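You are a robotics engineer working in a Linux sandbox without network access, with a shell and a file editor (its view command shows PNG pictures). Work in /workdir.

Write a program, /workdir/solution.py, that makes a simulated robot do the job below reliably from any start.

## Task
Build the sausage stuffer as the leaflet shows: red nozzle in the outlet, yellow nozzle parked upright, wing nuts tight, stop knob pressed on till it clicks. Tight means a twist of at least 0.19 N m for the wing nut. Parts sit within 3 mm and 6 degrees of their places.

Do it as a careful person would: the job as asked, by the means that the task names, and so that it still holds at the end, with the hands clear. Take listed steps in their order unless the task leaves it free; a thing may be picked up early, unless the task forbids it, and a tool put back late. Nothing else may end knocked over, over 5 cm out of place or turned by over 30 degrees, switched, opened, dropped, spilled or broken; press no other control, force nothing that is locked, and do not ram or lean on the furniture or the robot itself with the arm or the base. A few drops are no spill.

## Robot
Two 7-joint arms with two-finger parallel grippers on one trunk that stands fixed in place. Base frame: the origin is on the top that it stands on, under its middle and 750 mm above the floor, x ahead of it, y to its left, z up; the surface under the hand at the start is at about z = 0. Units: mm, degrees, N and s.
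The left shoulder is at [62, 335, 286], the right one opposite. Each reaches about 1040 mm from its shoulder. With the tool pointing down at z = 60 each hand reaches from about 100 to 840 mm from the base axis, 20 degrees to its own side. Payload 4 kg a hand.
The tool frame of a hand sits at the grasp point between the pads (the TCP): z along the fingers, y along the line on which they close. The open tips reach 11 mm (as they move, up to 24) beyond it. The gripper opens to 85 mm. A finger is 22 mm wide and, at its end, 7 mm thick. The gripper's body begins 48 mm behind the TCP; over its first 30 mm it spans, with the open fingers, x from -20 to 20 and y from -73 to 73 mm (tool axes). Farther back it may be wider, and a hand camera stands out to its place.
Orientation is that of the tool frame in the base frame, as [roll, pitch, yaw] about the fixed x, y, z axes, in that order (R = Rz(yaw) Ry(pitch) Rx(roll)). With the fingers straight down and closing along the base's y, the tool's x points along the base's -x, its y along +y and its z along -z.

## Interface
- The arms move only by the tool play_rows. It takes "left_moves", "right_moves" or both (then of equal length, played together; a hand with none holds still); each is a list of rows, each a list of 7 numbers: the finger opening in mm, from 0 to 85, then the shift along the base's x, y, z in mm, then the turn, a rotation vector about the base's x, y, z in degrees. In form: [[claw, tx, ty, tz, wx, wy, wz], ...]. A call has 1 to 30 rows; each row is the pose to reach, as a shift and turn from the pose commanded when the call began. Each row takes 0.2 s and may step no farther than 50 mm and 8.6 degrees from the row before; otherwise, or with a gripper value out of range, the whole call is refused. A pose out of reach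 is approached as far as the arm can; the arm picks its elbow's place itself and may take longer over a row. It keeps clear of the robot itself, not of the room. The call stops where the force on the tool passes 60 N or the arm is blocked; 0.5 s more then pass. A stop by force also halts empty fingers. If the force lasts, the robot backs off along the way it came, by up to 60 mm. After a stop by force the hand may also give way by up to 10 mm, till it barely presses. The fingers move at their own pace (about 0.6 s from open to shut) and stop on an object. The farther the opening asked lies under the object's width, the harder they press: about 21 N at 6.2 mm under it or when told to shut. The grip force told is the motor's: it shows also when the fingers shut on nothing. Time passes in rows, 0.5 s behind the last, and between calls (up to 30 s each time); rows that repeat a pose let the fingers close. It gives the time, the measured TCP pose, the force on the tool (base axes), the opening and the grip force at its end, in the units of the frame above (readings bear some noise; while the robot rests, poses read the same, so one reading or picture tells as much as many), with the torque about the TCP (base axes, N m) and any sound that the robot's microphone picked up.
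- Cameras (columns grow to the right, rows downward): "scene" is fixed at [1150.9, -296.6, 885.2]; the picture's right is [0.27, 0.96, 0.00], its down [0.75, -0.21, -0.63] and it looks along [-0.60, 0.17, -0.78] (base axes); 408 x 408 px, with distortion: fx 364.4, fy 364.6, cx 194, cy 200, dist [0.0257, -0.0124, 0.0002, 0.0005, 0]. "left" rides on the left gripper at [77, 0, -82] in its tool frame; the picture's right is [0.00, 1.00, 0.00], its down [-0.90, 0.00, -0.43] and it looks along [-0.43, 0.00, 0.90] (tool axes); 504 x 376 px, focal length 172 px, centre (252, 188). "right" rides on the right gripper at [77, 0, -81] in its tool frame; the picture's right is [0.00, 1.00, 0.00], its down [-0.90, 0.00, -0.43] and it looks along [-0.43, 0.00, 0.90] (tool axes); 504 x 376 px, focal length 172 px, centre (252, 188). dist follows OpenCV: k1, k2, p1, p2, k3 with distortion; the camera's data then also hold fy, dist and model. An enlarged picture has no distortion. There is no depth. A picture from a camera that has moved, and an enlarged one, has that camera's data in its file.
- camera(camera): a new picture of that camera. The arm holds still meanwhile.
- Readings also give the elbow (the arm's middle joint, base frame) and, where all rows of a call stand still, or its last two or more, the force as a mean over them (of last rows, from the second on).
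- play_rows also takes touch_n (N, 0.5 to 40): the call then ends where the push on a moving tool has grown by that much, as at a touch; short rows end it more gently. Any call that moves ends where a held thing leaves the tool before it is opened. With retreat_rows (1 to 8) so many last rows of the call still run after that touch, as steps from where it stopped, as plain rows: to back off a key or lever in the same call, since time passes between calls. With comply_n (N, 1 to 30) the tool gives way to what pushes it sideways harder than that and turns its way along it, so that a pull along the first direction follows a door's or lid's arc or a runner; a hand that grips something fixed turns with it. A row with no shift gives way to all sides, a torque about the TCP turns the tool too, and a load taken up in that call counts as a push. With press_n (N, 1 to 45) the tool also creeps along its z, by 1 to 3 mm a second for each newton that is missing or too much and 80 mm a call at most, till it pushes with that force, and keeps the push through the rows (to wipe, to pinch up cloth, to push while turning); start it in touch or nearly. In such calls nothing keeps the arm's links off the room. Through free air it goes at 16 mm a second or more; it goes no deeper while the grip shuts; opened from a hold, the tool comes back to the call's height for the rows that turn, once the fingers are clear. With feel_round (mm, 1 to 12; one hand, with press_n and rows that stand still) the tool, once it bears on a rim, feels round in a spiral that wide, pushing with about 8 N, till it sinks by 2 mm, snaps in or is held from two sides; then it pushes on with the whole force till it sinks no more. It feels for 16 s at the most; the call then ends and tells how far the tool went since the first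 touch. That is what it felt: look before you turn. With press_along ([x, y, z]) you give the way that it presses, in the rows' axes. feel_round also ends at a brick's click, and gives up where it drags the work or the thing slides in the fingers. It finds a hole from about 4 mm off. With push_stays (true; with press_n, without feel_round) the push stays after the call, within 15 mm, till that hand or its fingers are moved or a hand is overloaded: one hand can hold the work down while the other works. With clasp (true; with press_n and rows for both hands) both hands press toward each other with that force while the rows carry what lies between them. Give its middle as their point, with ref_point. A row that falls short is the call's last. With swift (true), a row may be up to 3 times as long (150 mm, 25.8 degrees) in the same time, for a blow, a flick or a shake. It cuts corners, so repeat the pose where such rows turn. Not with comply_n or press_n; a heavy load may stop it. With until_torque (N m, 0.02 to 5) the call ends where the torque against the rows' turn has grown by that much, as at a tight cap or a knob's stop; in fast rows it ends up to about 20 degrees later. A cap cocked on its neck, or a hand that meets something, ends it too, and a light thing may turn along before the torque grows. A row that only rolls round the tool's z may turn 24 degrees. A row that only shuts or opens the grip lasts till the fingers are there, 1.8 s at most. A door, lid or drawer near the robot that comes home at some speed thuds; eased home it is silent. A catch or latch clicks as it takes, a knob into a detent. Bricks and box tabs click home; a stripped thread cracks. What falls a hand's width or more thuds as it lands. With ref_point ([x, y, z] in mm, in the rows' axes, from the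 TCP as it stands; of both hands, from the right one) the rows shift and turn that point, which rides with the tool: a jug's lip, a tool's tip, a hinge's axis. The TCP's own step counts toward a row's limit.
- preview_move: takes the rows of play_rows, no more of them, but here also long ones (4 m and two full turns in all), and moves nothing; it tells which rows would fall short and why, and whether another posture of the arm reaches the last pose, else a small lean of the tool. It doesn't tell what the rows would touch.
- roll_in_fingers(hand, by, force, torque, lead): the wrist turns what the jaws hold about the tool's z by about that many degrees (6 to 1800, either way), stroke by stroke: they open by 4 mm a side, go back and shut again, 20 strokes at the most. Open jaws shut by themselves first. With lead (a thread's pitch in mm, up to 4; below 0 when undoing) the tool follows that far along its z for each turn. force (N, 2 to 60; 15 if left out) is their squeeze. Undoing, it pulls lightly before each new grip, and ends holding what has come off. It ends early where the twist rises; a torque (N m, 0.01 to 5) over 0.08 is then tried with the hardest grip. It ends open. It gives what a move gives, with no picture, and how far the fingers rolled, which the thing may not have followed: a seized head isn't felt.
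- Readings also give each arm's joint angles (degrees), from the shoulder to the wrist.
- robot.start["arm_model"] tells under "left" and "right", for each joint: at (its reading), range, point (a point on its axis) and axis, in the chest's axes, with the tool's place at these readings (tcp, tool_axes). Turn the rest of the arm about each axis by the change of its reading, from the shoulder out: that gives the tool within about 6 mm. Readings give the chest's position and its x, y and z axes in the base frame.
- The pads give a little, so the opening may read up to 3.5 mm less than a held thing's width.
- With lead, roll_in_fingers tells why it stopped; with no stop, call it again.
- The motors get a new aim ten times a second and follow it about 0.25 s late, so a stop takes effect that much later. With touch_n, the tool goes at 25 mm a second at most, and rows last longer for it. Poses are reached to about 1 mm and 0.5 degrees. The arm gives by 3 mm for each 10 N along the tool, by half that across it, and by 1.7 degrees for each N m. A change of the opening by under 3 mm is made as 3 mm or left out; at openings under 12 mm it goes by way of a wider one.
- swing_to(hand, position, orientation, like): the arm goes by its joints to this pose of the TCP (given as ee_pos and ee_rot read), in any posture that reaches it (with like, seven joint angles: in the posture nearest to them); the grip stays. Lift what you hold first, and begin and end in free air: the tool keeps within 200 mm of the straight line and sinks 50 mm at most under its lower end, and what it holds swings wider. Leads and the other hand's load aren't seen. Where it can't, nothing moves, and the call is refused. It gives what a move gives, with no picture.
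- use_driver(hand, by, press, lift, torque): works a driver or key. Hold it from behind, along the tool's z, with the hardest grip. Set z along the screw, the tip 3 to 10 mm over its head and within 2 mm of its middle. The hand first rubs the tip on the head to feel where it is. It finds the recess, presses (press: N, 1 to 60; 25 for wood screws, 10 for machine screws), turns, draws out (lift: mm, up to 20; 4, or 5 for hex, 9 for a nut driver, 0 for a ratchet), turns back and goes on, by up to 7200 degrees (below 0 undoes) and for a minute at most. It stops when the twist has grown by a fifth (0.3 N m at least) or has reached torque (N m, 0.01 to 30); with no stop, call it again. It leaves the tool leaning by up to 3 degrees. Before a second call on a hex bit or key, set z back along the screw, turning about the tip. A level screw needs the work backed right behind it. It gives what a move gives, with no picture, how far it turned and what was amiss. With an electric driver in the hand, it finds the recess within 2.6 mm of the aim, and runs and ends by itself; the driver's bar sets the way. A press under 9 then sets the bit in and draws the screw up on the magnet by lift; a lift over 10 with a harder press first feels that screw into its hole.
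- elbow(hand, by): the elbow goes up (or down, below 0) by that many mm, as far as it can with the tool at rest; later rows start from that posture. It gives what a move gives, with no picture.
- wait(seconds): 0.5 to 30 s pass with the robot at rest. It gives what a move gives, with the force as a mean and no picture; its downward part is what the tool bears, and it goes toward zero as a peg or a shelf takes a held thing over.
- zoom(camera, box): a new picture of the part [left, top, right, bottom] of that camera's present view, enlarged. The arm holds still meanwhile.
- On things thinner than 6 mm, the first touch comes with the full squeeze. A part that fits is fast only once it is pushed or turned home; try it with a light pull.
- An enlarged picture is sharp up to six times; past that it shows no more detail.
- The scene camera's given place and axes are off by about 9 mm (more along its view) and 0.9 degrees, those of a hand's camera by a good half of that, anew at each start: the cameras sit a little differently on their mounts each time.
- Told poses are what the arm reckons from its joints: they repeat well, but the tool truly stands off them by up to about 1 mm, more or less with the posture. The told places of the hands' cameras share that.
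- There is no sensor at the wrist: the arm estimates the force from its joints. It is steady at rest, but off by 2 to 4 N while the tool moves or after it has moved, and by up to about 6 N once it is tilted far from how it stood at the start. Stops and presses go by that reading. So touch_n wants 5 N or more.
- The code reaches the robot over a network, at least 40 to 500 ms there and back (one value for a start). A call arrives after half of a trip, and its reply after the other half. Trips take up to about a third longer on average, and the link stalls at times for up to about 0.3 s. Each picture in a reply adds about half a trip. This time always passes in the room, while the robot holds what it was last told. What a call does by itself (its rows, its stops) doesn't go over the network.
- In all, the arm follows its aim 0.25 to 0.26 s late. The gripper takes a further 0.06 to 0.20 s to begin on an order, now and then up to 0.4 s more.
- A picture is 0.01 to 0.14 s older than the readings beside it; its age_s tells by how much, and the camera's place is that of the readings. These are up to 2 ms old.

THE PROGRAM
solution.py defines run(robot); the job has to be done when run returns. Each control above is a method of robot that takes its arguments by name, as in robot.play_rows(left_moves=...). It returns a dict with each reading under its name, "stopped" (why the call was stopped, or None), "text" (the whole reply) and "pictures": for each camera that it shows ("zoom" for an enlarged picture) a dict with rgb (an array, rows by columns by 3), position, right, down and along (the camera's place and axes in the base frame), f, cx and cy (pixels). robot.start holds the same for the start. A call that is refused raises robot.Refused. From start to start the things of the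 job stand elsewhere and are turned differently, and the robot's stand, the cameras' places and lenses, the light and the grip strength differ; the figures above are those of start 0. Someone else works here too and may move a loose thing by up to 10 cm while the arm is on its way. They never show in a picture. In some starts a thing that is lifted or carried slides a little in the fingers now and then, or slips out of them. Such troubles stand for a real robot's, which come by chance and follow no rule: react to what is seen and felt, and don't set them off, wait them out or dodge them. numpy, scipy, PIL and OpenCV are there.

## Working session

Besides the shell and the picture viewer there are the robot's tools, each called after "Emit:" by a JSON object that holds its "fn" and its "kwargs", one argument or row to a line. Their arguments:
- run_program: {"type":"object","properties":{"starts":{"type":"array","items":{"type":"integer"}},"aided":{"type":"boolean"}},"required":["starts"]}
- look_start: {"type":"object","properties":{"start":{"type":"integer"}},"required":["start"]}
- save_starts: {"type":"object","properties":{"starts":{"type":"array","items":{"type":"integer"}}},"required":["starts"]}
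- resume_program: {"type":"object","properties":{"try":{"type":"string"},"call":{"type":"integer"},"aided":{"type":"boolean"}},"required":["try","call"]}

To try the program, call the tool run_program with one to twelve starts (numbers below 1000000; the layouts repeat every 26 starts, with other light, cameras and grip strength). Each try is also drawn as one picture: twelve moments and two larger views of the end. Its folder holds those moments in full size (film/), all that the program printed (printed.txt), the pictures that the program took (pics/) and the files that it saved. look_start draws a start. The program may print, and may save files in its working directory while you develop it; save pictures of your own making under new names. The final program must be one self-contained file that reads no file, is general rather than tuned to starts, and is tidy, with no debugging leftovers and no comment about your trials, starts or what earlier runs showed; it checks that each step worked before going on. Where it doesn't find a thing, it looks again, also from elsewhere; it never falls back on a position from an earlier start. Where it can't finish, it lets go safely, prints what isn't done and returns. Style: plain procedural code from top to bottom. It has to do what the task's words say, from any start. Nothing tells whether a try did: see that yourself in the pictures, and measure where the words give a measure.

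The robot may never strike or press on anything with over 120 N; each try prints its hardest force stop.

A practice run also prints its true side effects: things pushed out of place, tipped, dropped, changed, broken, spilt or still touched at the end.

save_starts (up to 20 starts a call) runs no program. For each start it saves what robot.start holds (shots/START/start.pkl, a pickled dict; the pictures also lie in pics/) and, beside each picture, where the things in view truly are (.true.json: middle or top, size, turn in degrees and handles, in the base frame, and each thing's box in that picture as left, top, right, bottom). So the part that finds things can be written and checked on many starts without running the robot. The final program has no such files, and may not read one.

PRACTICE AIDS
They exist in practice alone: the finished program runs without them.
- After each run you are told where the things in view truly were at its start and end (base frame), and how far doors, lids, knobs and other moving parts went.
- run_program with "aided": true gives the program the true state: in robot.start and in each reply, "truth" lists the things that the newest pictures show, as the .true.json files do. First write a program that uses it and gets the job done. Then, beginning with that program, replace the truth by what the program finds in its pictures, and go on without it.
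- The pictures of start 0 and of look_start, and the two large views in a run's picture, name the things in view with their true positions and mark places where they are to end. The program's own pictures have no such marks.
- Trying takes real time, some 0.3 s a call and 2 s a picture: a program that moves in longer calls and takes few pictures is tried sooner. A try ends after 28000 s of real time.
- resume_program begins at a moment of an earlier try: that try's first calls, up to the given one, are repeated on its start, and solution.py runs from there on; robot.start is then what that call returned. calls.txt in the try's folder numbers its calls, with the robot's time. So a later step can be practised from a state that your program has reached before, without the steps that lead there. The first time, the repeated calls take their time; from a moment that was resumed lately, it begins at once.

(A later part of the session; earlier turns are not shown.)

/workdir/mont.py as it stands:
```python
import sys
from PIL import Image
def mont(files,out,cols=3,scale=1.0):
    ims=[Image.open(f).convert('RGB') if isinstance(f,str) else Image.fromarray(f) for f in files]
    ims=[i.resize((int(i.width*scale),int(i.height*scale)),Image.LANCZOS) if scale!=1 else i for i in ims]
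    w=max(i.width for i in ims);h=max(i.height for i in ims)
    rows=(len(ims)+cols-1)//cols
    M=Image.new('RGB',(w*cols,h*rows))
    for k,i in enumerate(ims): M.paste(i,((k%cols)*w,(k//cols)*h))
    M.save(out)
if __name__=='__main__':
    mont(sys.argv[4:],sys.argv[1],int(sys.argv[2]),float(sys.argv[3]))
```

```bash
cd /workdir && sed -n 300,600p src/job.py
```

```text
    STATE["opening"][hand] = 40
    arrive(hand, shift(z=30) @ touching(side))
    play(hand, [aimed(hand)] * 2, 0)
    glide(hand, touching(side), 10)
    clicked = press_home(hand, -way, push if name == "knob" else 4 + depth_of(name) + 1.5, push)
    note('tamp', name, 'F', force(hand), 'short', (tool(hand) - touching(side))[:3, 3] @ way + 4 + depth_of(name))  # dev
    glide(hand, touching(side), 10)
    glide(hand, shift(z=30) @ touching(side))
    set_fingers(hand, 60)
    inspect(name, hand)
    return clicked


# ---------------------------------------------------------------- looking whether a part is in its place

def go_and_view(point, earlier):
    """Takes a camera to where it sees a point of the stuffer from outside, and from elsewhere than earlier pictures."""
    outward = (point - WORLD["bed"]["pose"][:3, 3]) * [1, 1, 0]
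    options = []
    for hand, side in product(HANDS, range(0, 360, 30)):
        T = shift(*point) @ pointing_down(side) @ shift(80, 0, -115)
        cost = pose_cost(hand, [T], 85)
        if cost is not None:
            alike = sum(np.exp(-angle_between(T[:3, 0], (pic["pose"][:3, 3] - point) * [1, 1, 0]) / 40) for pic in earlier)
            options.append((cost + 5 * alike - T[:3, 0] @ outward / 40 + 0.7 * (hand != STATE["active"]), hand, T))
    if not options:
        raise Trouble("no camera gets a view of it")
    _, hand, T = best_of(options)
    STATE["opening"][hand] = 85
    arrive(hand, T)
    return hand


def misplacement(name):
    """How far, in mm and degrees, a part is from its seat."""
    thing = WORLD[name]
    seat = min((seat_of(name) @ spin for spin in symmetries(thing["kind"])), key=lambda T: norm(rotvec(inv(T) @ thing["pose"])))
    if thing["kind"] in ROUND + ("nut",):
        seat = spun_like(seat, thing["pose"][:3, 0])
    off, points = inv(seat) @ thing["pose"], [np.zeros(3), np.mean(bounds(thing), axis=0)]
    return norm(apply(off, points) - points).min(), norm(rotvec(off))


def needs_push(name):
    """Whether a part is in line with its seat and short of it, or, if it is the knob, has not clicked yet."""
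    thing = WORLD[name]
    if name not in PUSHED_AT or "seat" not in thing or thing.get("tamps", 0) > 2:
        return False
    gap, tilt = misplacement(name)
    if gap > 18 or tilt > 8 or gap - depth_of(name) > 3:
        return False
    return not thing.get("clicked") if name == "knob" else depth_of(name) > (1.5 if name == "crank" and "tamps" not in thing else 2.4)


def fit_on_way(name, pics):
    """Fits a part that should be at its seat, or on the way there, to pictures. Gives the match."""
    thing, way, seat = WORLD[name], way_of(name), seat_of(name)
    options, last = [], thing["pose"]
    starts = [(0.04, spun_like(seat, last[:3, 0]) if thing["kind"] in ROUND + ("nut",) else seat, 3, 3), (0.0, last, 16, 3)]
    if name == "crank":
        starts += [(0.0, seat @ turn(z=angle), 10, 20) for angle in (-80, -40, 0, 40, 80)]
    for bonus, thing["pose"], reach, swing in starts:
        if not options or best_fit(thing, pics, options) < 0.9:
            narrow_down(thing, pics, reach, (way,), None, way, swing if name == "crank" else 0)
            fit([([thing], [1.2, 1.2, 1.2, 1.5, 1.5, 1.5])], pics, (1.2, 0.7, 0.4, 0.25))
            options.append((bonus, thing["pose"]))
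    return best_fit(thing, pics, options)


def inspect(name, hand):
    """Looks, if need be from several sides, where a part has come to sit, and marks it as done if that is its place."""
    thing, pics = WORLD[name], []
    for looks in range(3):
        point = apply(seat_of(name), np.mean(bounds(thing), axis=0))
        if looks:
            hand = go_and_view(point, pics)
        pics.append(look(hand, point, size(thing) + 14))
        sure = fit_on_way(name, pics[-1:] if looks < 2 else pics[1:])
        thing["seat"] = inv(WORLD["bed"]["pose"]) @ thing["pose"]
        gap, tilt = misplacement(name)
        note('inspect', name, sure, 'gap', gap, 'tilt', tilt, inbed(thing['pose'])); shot(pics[-1], [thing], 'inspect')  # dev
        thing["done"] = sure > 0.6 and gap < 2.9 and tilt < 5
        if thing["done"] or (sure > 0.8 and (looks or needs_push(name))):
            break
    if sure < 0.45:
        forget(name)
        raise Trouble("it does not show where it was put")
    if not thing["done"] and not needs_push(name):
        raise Trouble(f"it sits {gap:.1f} mm and {tilt:.0f} degrees off its place")


# ---------------------------------------------------------------- the wing nuts

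def see_nut(name, hand):
    """Looks how high a nut is on its rod and where its wings point."""
    nut = WORLD[name]
    nut["seat"] = inv(WORLD["bed"]["pose"]) @ nut["pose"]
    for reach, swing in ((3, 40), (4, 90), (10, 90)):
        if swing == 90:
            nut["seat"][:2, 3] = STEPS[name]["seat"][:2, 3]
            arrive(hand, aimed(hand))
        pics = [look(hand, middle(nut), 25 + reach)]
        narrow_down(nut, pics, reach, (Z, tool(hand)[:3, 1]), None, Z, swing)
        fit([([nut], [0.6, 0.6, 1, 0.3, 0.3, 3])], pics, (0.8, 0.4, 0.25, 0.15))
        sure = match(nut, pics)
        note('nut', name, inbed(nut['pose']), sure)  # dev
        if sure < 0.8: shot(pics[0], [nut], 'nut')  # dev
        if sure > 0.75 and norm((nut["pose"] - seat_of(name))[:2, 3]) < 1.8:
            break
    nut["pose"] = shift(*nut["pose"][:3, 3]) @ turn(z=heading(nut["pose"][:3, 0]))
    nut["seat"] = inv(WORLD["bed"]["pose"]) @ nut["pose"]
    if sure < 0.5 and colour_contrast(nut, pics) < 0.15:
        forget(name)
        raise Trouble("it does not show on its rod")


def nut_grip(name, hand):
    """The tool pose that takes a nut between its wings with the wrist wound back, and the turn that is then at hand."""
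    T = WORLD[name]["pose"]
    outward = heading(T[:3, 3] - SHOULDERS[hand])
    wound = (heading(T[:3, 1]) - outward + 50) % 180 - 50
    return shift(*T[:3, 3] + Z * (4 + tip_reach(18))) @ pointing_down(outward + wound), min(wound + 100, 180)


def wind_back(name, hand):
    """Brings the open fingers over a nut, wound back for the next stroke, and looks at it from there."""
    grip = nut_grip(name, hand)[0]
    outward = heading(grip[:3, 3] - SHOULDERS[hand])
    above = shift(z=max(grip[2, 3] + 16 - aimed(hand)[2, 3], 0)) @ aimed(hand)
    back = wrap(heading(above[:3, 0]) - outward) - wrap(heading(grip[:3, 0]) - outward)
    play(hand, [aimed(hand), above] + rolled(above, back) + [shift(z=16) @ grip] * 2, 46)
    STATE["aimed"][hand] = tool(hand)
    see_nut(name, hand)


def reach_nut(name):
    """Brings a hand over a nut on its rod, unless it is there. Gives that hand."""
    active = STATE["active"]
    hand = min(HANDS, key=lambda hand: max(strain(hand, nut_grip(name, hand)[0]), 0.9) + 0.01 * (hand != active))
    if norm((tool(hand) - shift(z=16) @ nut_grip(name, hand)[0])[:3, 3]) > 8:
        STATE["opening"][hand] = 46
        travel(hand, shift(z=30) @ nut_grip(name, hand)[0])
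        wind_back(name, hand)
    if norm(rotvec(tool(hand) @ inv(nut_grip(name, hand)[0]))) > 45:
        wind_back(name, hand)
    return hand


def stroke(name, step):
    """Takes a nut and turns it, by step degrees a row. Gives its advance and whether its twist held the hand up."""
    nut, hand = WORLD[name], reach_nut(name)
    grip, angle = nut_grip(name, hand)
    rows = spaced(straight(aimed(hand), shift(z=14) @ grip), 10) + [shift(z=5) @ grip, grip, grip, grip]
    if not play(hand, rows, [46] * (len(rows) - 1) + [0]) or not 15 < width(hand) < 20.5:
        raise Trouble(f"the fingers did not get round it; they stand at {width(hand):.0f} mm")
    start, before = tool(hand), heading(nut["pose"][:3, 0])
    pressed = dict(press_n=4) if depth_of(name) > 6 else {}
    held_up = not play(hand, rolled(grip, angle, step), until_torque=0.6, **pressed)
    note('rolled', 'F', force(hand), 'moved', (tool(hand) - start)[:3, 3], 'T', STATE['reading'][hand + '_torque'])  # dev
    turned = -heading((tool(hand) @ inv(start))[:3, 0]) % 360
    turned = max(turned - 360 * (turned > 300) - 20 * held_up, 0)
    nut["pose"] = shift(z=-turned / 360 * PITCH) @ nut["pose"] @ turn(z=-turned)
    wind_back(name, hand)
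    advance = turned + wrap(2 * (before - turned - heading(nut["pose"][:3, 0]))) / 2
    note('stroke', name, 'turned', turned, 'advance', advance, held_up, 'depth', depth_of(name))  # dev
    return advance, held_up


def run_down(name):
    """Screws a nut down its rod till it is near its washer."""
    depths = [depth_of(name)]
    while depths[-1] > 0.3:
        held_up = stroke(name, 22 if depths[-1] > 1.5 else 10)[1]
        depths.append(depth_of(name))
        if held_up and depths[-1] < 2.4:
            break
        if len(depths) > 5 and depths[-6] - depths[-1] < 1:
            raise Trouble(f"it turns no further down its rod, {depths[-1]:.1f} mm over its place")
    WORLD[name]["done"] = True


def tighten():
    """Tightens the nuts in turn, till each holds the hand up at once."""
    for name in NUTS:
        mount(name)
    firm = 0
    for name in NUTS[::-1] * 8:
        advance, held_up = stroke(name, 6)
        firm = firm + 1 if held_up and advance < 45 and depth_of(name) < 2.4 else 0
        if firm == 2:
            return True
    raise Trouble("the wing nuts do not get tight")


# ---------------------------------------------------------------- the job

def recover():
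    """Takes stock after a mishap, and draws an empty hand back from whatever it is at."""
    ask("wait", seconds=0.5)
    for hand in HANDS:
        STATE["aimed"][hand] = tool(hand)
        thing = load(hand)
        if thing and width(hand) < EMPTY:
            forget(next(name for name in WORLD if WORLD[name] is thing))
        if hand == STATE["active"] and not load(hand):
            if STATE["opening"][hand] == 0:
                set_fingers(hand, width(hand) + 14)
            if clearances(hand, [tool(hand)], width(hand)).min() < 12:
                glide(hand, aimed(hand) @ shift(z=-40), 16)


def keep_at(what, action, tries):
    """Repeats an action till it tells that it is through; after a mishap it goes on from how things then stand."""
    for _ in range(tries):
        try:
            while not action():
                pass
            return
        except Trouble as trouble:
            print(f"{what}: {trouble}")
            recover()
    raise Trouble(f"gave up on the {what}")


def advance(name):
    """Does what is next for a part. Tells whether it is in its place."""
    thing = WORLD.get(name)
    STATE["moves"] += 1
    if STATE["moves"] > 12:
        STATE["moves"] = 0
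        raise Trouble("there is no headway with it")
    held = next((key for key in WORLD if WORLD[key]["hand"]), None)
    if held == name and thing["misfits"] < 3:
        put_on(name)
    elif held:
        set_down(held, rest_goals(WORLD[held], RESTS[kind_of(held)][:3]))
    elif not thing or STATE["last seen"]:
        search(next(iter(STATE["last seen"]), name))
    elif needs_push(name):
        thing["clicked"] = tamp(name, 22 + 3 * thing.get("tamps", 0) if name == "knob" else 9)
    elif thing.get("done"):
        return True
    elif name in NUTS and "seat" in thing:
        run_down(name)
    else:
        pick_up(name)
    return False


def mount(name):
    STATE["moves"] = 0
    keep_at(name, lambda: advance(name), 8)


def clear_hands():
    """Sets down what is still held and parks both hands."""
    for name in [name for name in WORLD if WORLD[name]["hand"]]:
        set_down(name, rest_goals(WORLD[name], RESTS[kind_of(name)]))
    if STATE["active"]:
        park(STATE["active"])
    return True


def run(robot):
    to_do = list(STEPS)
    to_do.insert(to_do.index("knob"), "tightening")
    try:
        wake(robot)
        keep_at("survey", lambda: explore() or True, 3)
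        while to_do:
            if to_do[0] == "tightening":
                keep_at("tightening", tighten, 3)
            else:
                mount(to_do[0])
            to_do.pop(0)
    except Trouble as trouble:
        print(f"Stopped: {trouble}. Not done: {', '.join(to_do)}.")
    try:
        keep_at("last move", clear_hands, 3)
    except Trouble as trouble:
        print(f"The hands are not clear: {trouble}.")
```

```bash
cd /workdir && cat sim.py dry.sh why.py t9.py an.py build.py tr.py; ls runs shots | head -120
```

```text
# dry run of the control flow and the planner with a perfect robot and perfect sight
import os,sys; os.environ['SRC']='geo parts see find arm grip scene job'
from off import *
import off
from tr import truth
G=vars(off); VERB=int(os.environ.get('V',0))
G['note']=lambda *a: VERB and print('   ',*[('%.2f'%x) if isinstance(x,float) else x for x in a]); G['shot']=lambda *a: None
G['inbed']=lambda T: p6(inv(WORLD['bed']['pose'])@T)
class Fake:
    class Refused(Exception): pass
    def __init__(s,start): s.start=start; s.T={h:toolof(start,h) for h in HANDS}; s.w={h:85.0 for h in HANDS}; s.clock=0; s.span=0; s.calls=0
    def reply(s,stopped=None,text=''):
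        r=dict(text=text,stopped=stopped,clock=s.clock); s.calls+=1
        for h in HANDS:
            r[h+'_ee_pos']=s.T[h][:3,3].tolist(); r[h+'_ee_rot']=Rotation.from_matrix(s.T[h][:3,:3]).as_euler('xyz',degrees=True).tolist()
            r[h+'_width']=s.w[h]; r[h+'_wrist_force']=[0,0,0]; r[h+'_torque']=[0,0,0]; r[h+'_joint angles']=[0,20,0,90,0,90,0]
        return r
    def wait(s,seconds): s.clock+=seconds; return s.reply()
    def zoom(s,camera,box): s.clock+=1; return dict(text='',stopped=None,pictures=dict(zoom=s.start['pictures'][camera]))
    def swing_to(s,hand,position,orientation,like):
        T=shift(*position); T[:3,:3]=Rotation.from_euler('xyz',orientation,degrees=True).as_matrix(); s.T[hand]=T; s.clock+=5; return s.reply()
    def play_rows(s,**kw):
        h='left' if 'left_moves' in kw else 'right'; rows=kw[h+'_moves']; A=s.T[h]; prev=A; assert 1<=len(rows)<=30
        s.clock+=1
        for i,r in enumerate(rows):
            T=shift(*r[1:4])@about(A[:3,3],turn(*r[4:]))@A; d=rotvec(inv(prev)@T); m=norm((T-prev)[:3,3]); s.clock+=.2
            assert m<=50 and (norm(d)<=8.6 or (norm(d)<=24 and norm(d[:2])<.01 and m<.01)),(m,d)
            if strain(h,T)>1.1 and s.clock>15: print('   STRAIN',h,strain(h,T),p6(T))
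            assert 0<=r[0]<=85
            prev=s.T[h]=T; s.w[h]=r[0] if r[0]>0 else s.span
            if 'until_torque' in kw and depth_of(s.nut)<0.2 and i>=1: return s.reply('torque')
            if kw.get('touch_n',0)>20 and i>=1: return s.reply('touch','heard: snap')
        return s.reply()
def odd(t):
    k=KIND[t['name']]; tilt=t.get('tilt',0)
    if k in('nut','knob','barrel') and tilt>8:
        R={'nut':turn(x=tilt) if tilt<70 else LYING@turn(z=22),'knob':LYING,'barrel':turn(x=tilt)}[k]
        return resting(k,turn(z=t['yaw'])@R,t['centre'],floor_under(np.array(t['centre'])))
    return truepose(t)
def seed(s):
    n={}; TR=sorted(truth(s),key=lambda t:t['name'] not in('stuffer bed','stuffer board'))
    for t in TR:
        k=KIND[t['name']]; n[k]=n.get(k,0)+1
        WORLD[k+(' %d'%n[k] if k in('nut','washer') else '')]=new_thing(k,odd(t))
        if 'bed' in WORLD and 'board' in WORLD and 'holders' not in WORLD:
            B=WORLD['bed']['pose']; B[2,3]=12; WORLD['bed']['seat']=np.eye(4); WORLD['board']['pose']=B.copy(); WORLD['holders']=new_thing('holders',B.copy())
def stub_way(name,pics): WORLD[name]['pose']=spun_like(seat_of(name),WORLD[name]['pose'][:3,0]) if name!='crank' else seat_of(name); return 1.0
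G.update(in_view=lambda *a:1000,settle=lambda *a:1.0,settle_held=lambda *a:1.0,fit=lambda *a:None,match=lambda *a:1.0,narrow_down=lambda *a:None,fit_on_way=stub_way)
_take,_stroke,_tamp=take,stroke,tamp
def take2(name,plan):
    STATE['robot'].span=plan['grip']['span']; T=plan['pick']@plan['grip']['pose']
    G.setdefault('SUM',[]).append('%s%s:%.1f/%d'%(name[:2],plan['hand'][0].upper(),plan['cost'],angle_between(T[:3,2],-Z))); return _take(name,plan)
def stroke2(name,step): STATE['robot'].nut=name; STATE['robot'].span=18; return _stroke(name,step)
G.update(take=take2,stroke=stroke2)
def dry(s,change=None):
    reset(); STATE.update({'last seen':{}},opening={h:85.0 for h in HANDS},aimed={},active=None); G['SUM']=[]
    robot=Fake(pickle.load(open(f'/workdir/shots/{s}/start.pkl','rb'))); G['explore']=lambda: (seed(s),change and change()) and None; t=time.time()
    def nosearch(name): raise SystemExit('search for '+name)
    G['search']=nosearch
    try: run(robot)
    except SystemExit as e: print(e)
    print(s,'clock %.0f calls %d cpu %.0f'%(robot.clock,robot.calls,time.time()-t),' '.join(G['SUM']),flush=True)
if __name__=='__main__':
    for s in map(int,sys.argv[1:]): dry(s)
#!/bin/bash
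export OMP_NUM_THREADS=1 OPENBLAS_NUM_THREADS=1; cd /workdir
a=("$@"); [ $# = 0 ] && a=($(seq 0 25)); n=$(( (${#a[@]}+1)/2 ))
python3 sim.py "${a[@]:0:n}" > /tmp/d1.txt 2>&1 & python3 sim.py "${a[@]:n}" > /tmp/d2.txt 2>&1; wait
cat /tmp/d1.txt /tmp/d2.txt | uniq | cut -c1-230
from sim import *
def setup(s,upto):
    reset(); STATE.update(opening={h:85.0 for h in HANDS},aimed={},active=None); STATE['reading']=pickle.load(open(f'/workdir/shots/{s}/start.pkl','rb')); seed(s)
    for n in STEPS:
        if n==upto: break
        WORLD[n]['pose']=seat_of(n); WORLD[n]['seat']=STEPS[n]['seat']
def blockers(hand,T,opening):
    out=[]
    for n,t in list(WORLD.items()):
        r=clearances(hand,[T@shift(z=b) for b in(0,-20,-45)],opening,[o for o in WORLD.values() if o is not t])
        if len(r)>2 and r[2]<0: out.append('%s %.1f'%(n,r[2]))
    r=clearances(hand,[T@shift(z=b) for b in(0,-20,-45)],opening,list(WORLD.values()))
    if r[0]<0: out.append('table %.1f'%r[0])
    if r[1]<0: out.append('trunk %.1f'%r[1])
    return out
def why(s,name,spare=False):
    setup(s,name); th=WORLD[name]; print('==',s,name,'at',middle(th),'bed',inbed(th['pose']))
    for g in GRIPS[th['kind']]+(SPARE_GRIPS[th['kind']] if spare else []):
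        for h in HANDS:
            base=spun_like(th['pose'],Z) if th['kind'] in ROUND else th['pose']
            for S in ([np.eye(4)] if th['kind'] not in ROUND else SPINS[::6]):
                T=base@S@g['pose']; lean=angle_between(T[:3,2],-Z); st=max(strain(h,T@shift(z=b)) for b in(0,-45))
                if lean<66 and st<1.3: print(' ',h,'span',g['span'],'lean %d cam %d strain %.2f'%(lean,heading(T[:3,0]),st),blockers(h,T,g['opening']))
inbed=G['inbed']
if __name__=='__main__':
    for a in sys.argv[1:]:
        s,n=a.split(':'); why(int(s),n.replace('_',' '))
# offline survey on a logged run: time, memory, errors.  python3 t9.py 022_start134
import os,resource; os.environ['SRC']='geo parts see find arm grip scene'
from off import *
import off; G=vars(off)
from tr import truth
G['note']=lambda *a:None; G['shot']=lambda *a:None; G['inbed']=lambda T:0
rss=lambda: resource.getrusage(resource.RUSAGE_SELF).ru_maxrss//1024
for d in sys.argv[1:]:
    s=int(d.split('start')[1]); reset()
    w,cams,st,n=pickle.load(open(f'runs/{d}/cp_gasket.pkl','rb')); CAMERAS.update(cams); STATE.update(st)
    log=pickle.load(open(f'runs/{d}/log.pkl','rb'))[:n]; P=[];last=None
    for nm,kw,r in log:
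        if 'left_width' in r: last=r
        if nm=='zoom': P.append((kw['box'],topic(kw['camera'],r['pictures']['zoom'],last)))
    del log; STATE['reading']=last
    wi=[i for i,(b,p) in enumerate(P) if b[2]-b[0]>500 and i>5 and P[i-1][0][2]-P[i-1][0][0]<300 and np.allclose(P[i-2][1]['told'],p['told'],atol=.5)]
    wide=[P[i][1] for i in wi]; close=[P[i-k][1] for i in wi for k in (2,1)]; del P
    WORLD['bed']=new_thing('bed',w['bed']['pose']); T=truth(s%26); t0=time.time(); out=[f'{len(wide)} wide, rss {rss()}']
    WORLD['board'],q=find_board(wide); WORLD['holders']=new_thing('holders',WORLD['board']['pose']); out.append('board %.2f %.0fs %d'%(q,time.time()-t0,rss()))
    t0=time.time(); WORLD['leaflet'],q=find('leaflet',wide,board_plane(400,10)); out.append('leaf %.2f %.0fs %d'%(q,time.time()-t0,rss())); del wide
    for name in PARTS:
        k=kind_of(name); t0=time.time(); th,q=find(k,close,board_plane())
        c=apply(th['pose'],np.mean(bounds(th),axis=0)); e=min((c-t['centre'] for t in T if KIND[t['name']]==k),key=norm)
        out.append('%s %.2f e%.0f %.0fs %d%s'%(k[:4],q,norm(e),time.time()-t0,rss(),' <<<' if norm(e)>5 or q<LIKELY else ''))
        if q>LIKELY: WORLD[name]=th
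    print(s,' | '.join(out),flush=True)
    print({k:sum(v.nbytes for p in close for v in p[k].values())>>20 for k in('edges','blurred','colours')}, sum(b['table'][0].nbytes for sh in SHAPES.values() for b in sh if 'table' in b)>>20,pad_shape.cache_info(),link_shape.cache_info())
# condensed anomalies of runs: python3 an.py 022 [starts]
import sys,glob,re,os
for d in sorted(glob.glob(f'/workdir/runs/{sys.argv[1]}_start*')):
    if len(sys.argv)>2 and d.split('start')[-1] not in sys.argv[2:]: continue
    if not os.path.exists(d+'/notes.txt'): continue
    L=[re.sub(' +',' ',l.rstrip()).replace('[ ','[') for l in open(d+'/notes.txt')]
    print('==',d.split('/')[-1],L[-1][:60] if L else '')
    ins=[];tight=False;st=[];takes=[]
    for l in L:
        m=re.match(r'\[(\d+) (\d+)s\] (.*)',l)
        if not m: print(l[:200]); continue
        c,t,x=m.groups(); w=x.split(); show=False; fl=lambda s:[float(v) for v in re.findall(r'-?\d+\.\d*|-?\d+',s)]
        if w[0]=='PRINT' or 'out of reach' in x or 'since the first touch' in x or 'thud' in x or 'crack' in x or w[0] in('elbow',) or 'Traceback' in x: show=True
        if w[0]=='swing_to' and int(c)>4: show=True
        if w[0]=='found' and float(x.split('[')[0].split()[-1])<0.75: show=True
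        if w[0]=='confirm':
            v=fl(x[x.index('['):]); show=v[6]<0.75 or max(map(abs,v[:3]))>5
        if w[0]=='held': v=fl(x[x.index('['):]); show=v[6]<0.7 or max(map(abs,v[:6]))>2.5
        if w[0]=='bed': v=fl(x); show=(v[6]<0.7 and v[7]>150) or max(map(abs,v[:6]))>2
        if w[0]=='line': v=fl(x[x.index('['):]); show=v[6]<0.65 or max(map(abs,v[:6]))>2
        if w[0]=='slide': v=fl(x[x.index('short'):]); show=v[0]>2 or max(map(abs,v[1:4]))>10
        if w[0]=='nut': v=fl(x[x.index('['):]); show=v[6]<0.85
        if w[0]=='rolled': v=fl(x); show=max(map(abs,v[:2]))>8
        if w[0]=='inspect':
            n=x.split(' gap')[0].split(); v=fl(x[x.index('gap'):]); ins.append('%s%s %s/%.1f/%.0f'%(n[1][:3],n[2] if len(n)>3 and n[2].isdigit() else '',n[-1][:4],v[0],v[1]))
        if w[0]=='checkpoint' and w[1]=='tighten': st.append('|')
        if w[0]=='stroke': st.append('%s:%.0f%s'%(w[2],float(w[6]),'!' if w[7]=='True' else '') if float(w[6])<170 or w[7]=='True' else w[2])
        if w[0]=='tamp': ins.append('TAMP')
        if w[0]=='set': ins.append('(set %s)'%w[2])
        if 'heard' in x: ins.append('<'+x[x.index('heard')+7:][:12]+'>')
        if show: print('  ',l[:170])
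    print('  ',', '.join(ins)); print('   strokes',' '.join(st))
# python3 build.py "geo parts ..." [checkpoint.pkl ...]
import sys,base64,zlib,pickle,os
s=''.join(open(f'/workdir/src/{f}.py').read() for f in sys.argv[1].split())
blobs={}
for f in sys.argv[2:]:
    raw=open(f,'rb').read(); n=pickle.loads(raw)[3]
    t=[float(l.split()[1]) for l in open(os.path.dirname(f)+'/calls.txt') if l.split()[0]==str(n)][0]
    blobs[t]=base64.b64encode(zlib.compress(raw)).decode(); print(f,'resume call',n,t)
if 'dbg' in sys.argv[1]: s+='\nBLOB=%r\n'%blobs
if 'dbg' not in sys.argv[1]: s=''.join(l for l in s.splitlines(True) if not l.rstrip().endswith('# dev'))
compile(s,'solution.py','exec'); open('/workdir/solution.py','w').write(s)
import json,numpy as np,pickle
def truth(s):
    T={}
    for c in ['scene','left','right']:
        for t in json.load(open(f'shots/{s}/pics/000_{c}.true.json'))['things']:
            T[(t['name'],tuple(t['centre']))]=t
    return list(T.values())
runs:
002_start0
004_start0
005_start2
006_start2
006_start3
006_start4
007_start2
008_start2
009_start0
009_start12
009_start13
009_start16
009_start19
009_start2
009_start22
009_start25
009_start5
010_start20
011_start20
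012_start20
013_start20
014_start20
015_start20
016_start20
017_start20
018_start26
018_start28
018_start31
018_start38
018_start39
018_start45
018_start51
019_start104
019_start107
019_start109
019_start112
019_start113
019_start117
019_start118
019_start124
020_start113
021_start113
022_start130
022_start131
022_start133
022_start134
022_start135
022_start136
022_start137
022_start138
022_start139
022_start140
022_start141
022_start142

shots:
0
1
10
11
12
13
14
15
16
17
18
19
2
20
21
22
23
24
25
3
4
5
6
7
8
9
```

```bash
cd /workdir && grep -n -i "washer\|PRINT" runs/022_start137/notes.txt | sed 's/  */ /g' | cut -c1-200 | head -60; cat off.py | head -60
```

```text
12:[41 65s] found washer 1 1.12 [-125.33 -169.82 7.6 -0.01 -0. -132.52]
13:[41 65s] found washer 2 1.17 [ -70.24 -171.11 0.63 0.01 -0.09 -140.02]
32:[62 112s] PRINT barrel: it is not where it was seen
90:[138 261s] checkpoint washer 1 cpu 187
91:[138 261s] take washer 1 right cost 3.65 span 23 lean 0.01
92:[142 274s] confirm washer 1 [ 0.28 -0.26 -0.08 -0.01 0.2 -0. ] 1.03 [-123.99 -170.32 7.53 -0.06 0.19 25.11]
93:[145 280s] confirm washer 1 [ 0.03 -0.09 -0.09 -0. 0.08 -0. ] 0.93 [-123.93 -170.38 7.43 -0.08 0.27 25.11]
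96:[150 292s] held washer [-0.13 0.12 0.3 ] [-0.02 -0.21 -0. ] 0.91
98:[152 295s] line washer 1 held [-0.14 -0.22 0.29] [-0.1 -0.12 -0. ] 0.88 bed [-0.17 0.48 -0.02] 0.97
100:[154 298s] line washer 1 held [-0.1 0.11 0.29] [-0.02 -0.21 -0. ] 0.92 bed [ 0.11 -0.09 -0. ] 0.93
102:[156 300s] line washer 1 held [-0.26 0.02 0.13] [-0.01 -0.11 -0. ] 0.91 bed [ 0.01 0.01 -0. ] 0.92
104:[158 302s] line washer 1 held [-0.26 0.11 -0.01] [ 0.02 -0.32 0. ] 0.92 bed [-0.09 -0.02 0.01] 0.41
106:[159 306s] slide washer 1 short 0.22 F [ 0.9 -1.2 0.4] w 22.00
107:[162 309s] inspect washer 1 0.99 gap 0.48 tilt 0.57 [ -0.1 65.9 184.74 0.58 -0.25 89.67]
108:[162 309s] checkpoint washer 2 cpu 192
109:[162 309s] take washer 2 right cost 6.35 span 23 lean 0.07
110:[164 317s] confirm washer 2 [ 1.32 -0.35 6.77 0.04 0.12 0. ] 1.03 [ -69.82 -169.92 7.6 -0.13 0.14 83.53]
111:[167 323s] confirm washer 2 [-0.12 -0.03 -0.09 -0.01 0.04 -0. ] 0.93 [ -69.81 -170.04 7.51 -0.17 0.17 83.53]
113:[168 325s] PRINT washer 2: the fingers shut to 0 mm on it, not to 23
114:[171 331s] take washer 2 right cost 2.96 span 23 lean 0.22
115:[173 333s] confirm washer 2 [-10.1 -5.61 -1.05 -1.37 -12.01 0.14] 0.76 [ -65.37 -180.71 6.5 7.48 -10.63 83.38]
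116:[173 333s] take washer 2 right cost 3.65 span 23 lean 4.66
117:[175 338s] confirm washer 2 [ 1.24 0.31 -4.41 -0.87 0.18 -0. ] 0.76 [ -65.52 -178.62 2.41 6. -11.92 91.56]
118:[178 344s] confirm washer 2 [-3.04 -0.85 8.64 0.6 -0.27 -0. ] 0.59 [ -65.09 -183.28 10.32 6.68 -11.65 91.62]
120:[180 348s] PRINT washer 2: the fingers shut to 0 mm on it, not to 23
121:[183 353s] take washer 2 right cost 3.41 span 23 lean 4.57
122:[185 356s] confirm washer 2 [ -5.62 -10.19 -7.74 4.09 -0.48 -0.02] 0.83 [ -54.4 -187.13 2.17 10.34 -8.7 90.92]
123:[185 356s] take washer 2 left cost 8.79 span 23 lean 12.13
124:[188 369s] confirm washer 2 [-0.24 -1.74 -2.28 3.36 11.46 0.34] 1.02 [ -52.73 -186.27 -0.01 0.35 0. 111. ]
125:[188 369s] take washer 2 left cost 7.10 span 23 lean 0.31
126:[190 378s] confirm washer 2 [ 0.54 -0.23 0.01 0.08 -0.41 -0. ] 1.01 [ -52.55 -186.83 -0.01 -0.04 -0.12 -48.25]
127:[193 384s] confirm washer 2 [-0.01 -0.05 0.12 -0.02 -0.04 0. ] 0.86 [ -52.59 -186.85 0.11 -0.08 -0.15 -48.25]
130:[199 396s] held washer [-0.89 -0.35 -1.24] [ 3.98 -0.7 0.03] 0.79
132:[201 400s] line washer 2 held [-0.09 0.04 0.04] [0.4 0.1 0.01] 0.74 bed [ 0. 0.14 -0.13] 0.91
134:[203 403s] line washer 2 held [-0.39 0.24 -0.2 ] [0.35 0.02 0. ] 0.78 bed [ 0.02 -0.07 -0.1 ] 0.88
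136:[204 406s] slide washer 2 short -0.12 F [ 0.7 0.5 -0.4] w 22.90
137:[207 410s] inspect washer 2 0.94 gap 0.51 tilt 0.28 [ 0.14 -66.33 184.84 0.24 -0.18 74.89]
# offline helpers: load the library and a logged run
import pickle,sys,time,os,json,glob
for f in os.environ.get('SRC','geo parts see').split():
    exec(compile(open(f'/workdir/src/{f}.py').read(),f'src/{f}.py','exec'))
from mont import mont
np.set_printoptions(precision=2,suppress=True,linewidth=170)
def toolof(r,h):
    T=shift(*r[h+'_ee_pos']); T[:3,:3]=Rotation.from_euler('xyz',r[h+'_ee_rot'],degrees=True).as_matrix(); return T
def topic(cam,p,r):
    T=shift(*p['position']); U,_,Vt=np.linalg.svd(np.column_stack([p['right'],p['down'],p['along']])); T[:3,:3]=U@Vt
    return dict(camera=cam,rgb=p['rgb'],told=T,pose=T,f=p['f'],centre=np.array([p['cx']-.5,p['cy']-.5]),blurred={},edges={},colours={},
      tools={h:toolof(r,h) for h in HANDS},widths={h:r[h+'_width'] for h in HANDS})
def loadlog(d):
    log=pickle.load(open(glob.glob(f'/workdir/runs/{d}/log.pkl')[0],'rb')); last=None; P=[]
    for n,kw,r in log:
        if 'left_width' in r: last=r
        if n=='zoom': P.append(topic(kw['camera'],r['pictures']['zoom'],last))
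    return log,P
def reset():
    WORLD.clear()
    for c in HANDS+('scene',): CAMERAS[c]=dict(shape=[],pose=np.eye(4))
def overlay(pic,things,scale=1,gain=1.4):
    aim(pic)
    im=cv2.resize(np.clip(pic['rgb']*float(gain),0,255).astype(np.uint8),None,fx=scale,fy=scale,interpolation=cv2.INTER_CUBIC)
    for t in things:
        px=visible_edges(pic,t['shape'],placed(t,pic['tools']),[] if t['kind']=='pads' else screens_in(pic,[t]))[1]
        for p in px: cv2.circle(im,tuple(((p+.5)*scale*16-8).astype(int)),12,(255,0,255),-1,cv2.LINE_AA,4)
    return im
def p6(T): return np.r_[T[:3,3],rotvec(T)]
KIND={'barrel gasket':'gasket','stuffer barrel':'barrel','stuffer piston':'piston','gear head':'head','thick washer':'washer','stuffer crank':'crank','wide nozzle':'red nozzle','thin nozzle':'yellow nozzle','nozzle fork':'fork','wing nut':'nut','stop knob':'knob','stuffer bed':'bed','sausage stuffer leaflet':'leaflet','stuffer board':'board'}
def mid(kind):
    c=corners(SHAPES[kind],np.eye(4)); return (c.min(0)+c.max(0))/2
def truepose(t):
    k=KIND[t['name']]; R=turn(z=t['yaw'])
    if k=='red nozzle': R=turn(z=135)@turn(y=90)
    if k=='crank': R=turn(z=135)@turn(y=-90)@turn(z=90)
    return shift(*t['centre'])@R@shift(*-mid(k))
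```

```bash
cd /workdir && sed -n '93,95p;109,131p' runs/022_start137/notes.txt | sed 's/  */ /g' | cut -c1-200; ls runs/022_start137/ | head -80 | tr '\n' ' '
```

```text
[145 280s] confirm washer 1 [ 0.03 -0.09 -0.09 -0. 0.08 -0. ] 0.93 [-123.93 -170.38 7.43 -0.08 0.27 25.11]
[146 283s] width 22.00 off [ 0.08 -0.22 0.02 0.01 -0.11 -0.06] F [ 2.4 -0.5 0.3]
[149 292s] bed [ 0.47 0.12 -0.17 0. 0. 0.07] 0.98 641.62
[162 309s] take washer 2 right cost 6.35 span 23 lean 0.07
[164 317s] confirm washer 2 [ 1.32 -0.35 6.77 0.04 0.12 0. ] 1.03 [ -69.82 -169.92 7.6 -0.13 0.14 83.53]
[167 323s] confirm washer 2 [-0.12 -0.03 -0.09 -0.01 0.04 -0. ] 0.93 [ -69.81 -170.04 7.51 -0.17 0.17 83.53]
[168 325s] width 0.00 off [ 0.13 0.05 0.04 0. 0.02 -0.06] F [1. 0. 9.1]
[168 325s] PRINT washer 2: the fingers shut to 0 mm on it, not to 23
[171 331s] take washer 2 right cost 2.96 span 23 lean 0.22
[173 333s] confirm washer 2 [-10.1 -5.61 -1.05 -1.37 -12.01 0.14] 0.76 [ -65.37 -180.71 6.5 7.48 -10.63 83.38]
[173 333s] take washer 2 right cost 3.65 span 23 lean 4.66
[175 338s] confirm washer 2 [ 1.24 0.31 -4.41 -0.87 0.18 -0. ] 0.76 [ -65.52 -178.62 2.41 6. -11.92 91.56]
[178 344s] confirm washer 2 [-3.04 -0.85 8.64 0.6 -0.27 -0. ] 0.59 [ -65.09 -183.28 10.32 6.68 -11.65 91.62]
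[180 348s] width 0.00 off [ 0.45 0.43 -0.55 -0.28 0.02 0.01] F [0.9 0.7 1. ]
[180 348s] PRINT washer 2: the fingers shut to 0 mm on it, not to 23
[183 353s] take washer 2 right cost 3.41 span 23 lean 4.57
[185 356s] confirm washer 2 [ -5.62 -10.19 -7.74 4.09 -0.48 -0.02] 0.83 [ -54.4 -187.13 2.17 10.34 -8.7 90.92]
[185 356s] take washer 2 left cost 8.79 span 23 lean 12.13
[188 369s] confirm washer 2 [-0.24 -1.74 -2.28 3.36 11.46 0.34] 1.02 [ -52.73 -186.27 -0.01 0.35 0. 111. ]
[188 369s] take washer 2 left cost 7.10 span 23 lean 0.31
[190 378s] confirm washer 2 [ 0.54 -0.23 0.01 0.08 -0.41 -0. ] 1.01 [ -52.55 -186.83 -0.01 -0.04 -0.12 -48.25]
[193 384s] confirm washer 2 [-0.01 -0.05 0.12 -0.02 -0.04 0. ] 0.86 [ -52.59 -186.85 0.11 -0.08 -0.15 -48.25]
[195 387s] width 22.90 off [-0.4 -0.01 -0.16 0.22 0.15 -0.08] F [ 1.7 -0.2 -1. ]
[198 396s] bed [ 0.74 0.21 0.8 -0. -0. 0.13] 0.88 1702.24
[199 396s] held washer [-0.89 -0.35 -1.24] [ 3.98 -0.7 0.03] 0.79
[199 396s] miss [-0.06 -0.81 22.06] 4.10
calls.txt cp_barrel.pkl cp_crank.pkl cp_fork.pkl cp_gasket.pkl cp_head.pkl cp_knob.pkl cp_nut_1.pkl cp_nut_2.pkl cp_piston.pkl cp_red_nozzle.pkl cp_tighten.pkl cp_washer_1.pkl cp_washer_2.pkl cp_yellow_nozzle.pkl film film.png log.pkl notes.txt o_0041_0.jpg o_0041_1.jpg o_0041_2.jpg o_0041_3.jpg o_0041_4.jpg o_0041_5.jpg o_0041_6.jpg o_0041_7.jpg o_0041_8.jpg o_0041_9.jpg o_0043_0.jpg o_0046_1.jpg o_0054_2.jpg o_0056_3.jpg o_0060_4.jpg o_0062_5.jpg o_0067_6.jpg o_0067_7.jpg o_0069_8.jpg o_0072_9.jpg o_0078_0.jpg o_0080_1.jpg o_0084_2.jpg o_0086_3.jpg o_0089_4.jpg o_0094_5.jpg o_0096_6.jpg o_0098_7.jpg o_0100_8.jpg o_0102_9.jpg o_0107_0.jpg o_0109_1.jpg o_0112_2.jpg o_0117_3.jpg o_0119_4.jpg o_0121_5.jpg o_0123_6.jpg o_0126_7.jpg o_0128_8.jpg o_0130_9.jpg o_0132_0.jpg o_0134_1.jpg o_0138_2.jpg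 o_0142_3.jpg o_0145_4.jpg o_0150_5.jpg o_0152_6.jpg o_0154_7.jpg o_0156_8.jpg o_0158_9.jpg o_0162_0.jpg o_0164_1.jpg o_0167_2.jpg o_0173_3.jpg o_0175_4.jpg o_0178_5.jpg o_0185_6.jpg o_0188_7.jpg o_0190_8.jpg o_0193_9.jpg o_0199_0.jpg 
```

```bash
cd /workdir && export OMP_NUM_THREADS=1 OPENBLAS_NUM_THREADS=1 && (time python3 t9.py 022_start134) 2>&1 | tail -8; free -m
```

```text
134 5 wide, rss 171 | board 1.09 1s 171 | leaf 1.16 1s 215 | head 0.67 e11 98s 247 <<< | barr 0.99 e1 1s 261 | pist 1.05 e1 1s 276 | cran 0.90 e1 8s 284 | red  0.96 e0 2s 291 | yell 1.04 e0 1s 294 | gask 1.17 e1 1s 301 | fork 0.99 e1 2s 311 | wash 1.03 e1 2s 326 | wash 1.02 e1 2s 326 | knob 1.01 e1 1s 329 | nut 0.98 e1 1s 331 | nut 1.07 e1 1s 332
{'edges': 70, 'blurred': 21, 'colours': 50} 52 CacheInfo(hits=4045, misses=1, maxsize=128, currsize=1) CacheInfo(hits=4045, misses=1, maxsize=128, currsize=1)

real	2m2.677s
user	2m1.551s
sys	0m0.336s
               total        used        free      shared  buff/cache   available
Mem:            3984         371        3340          13         498        3613
Swap:              0           0           0
```

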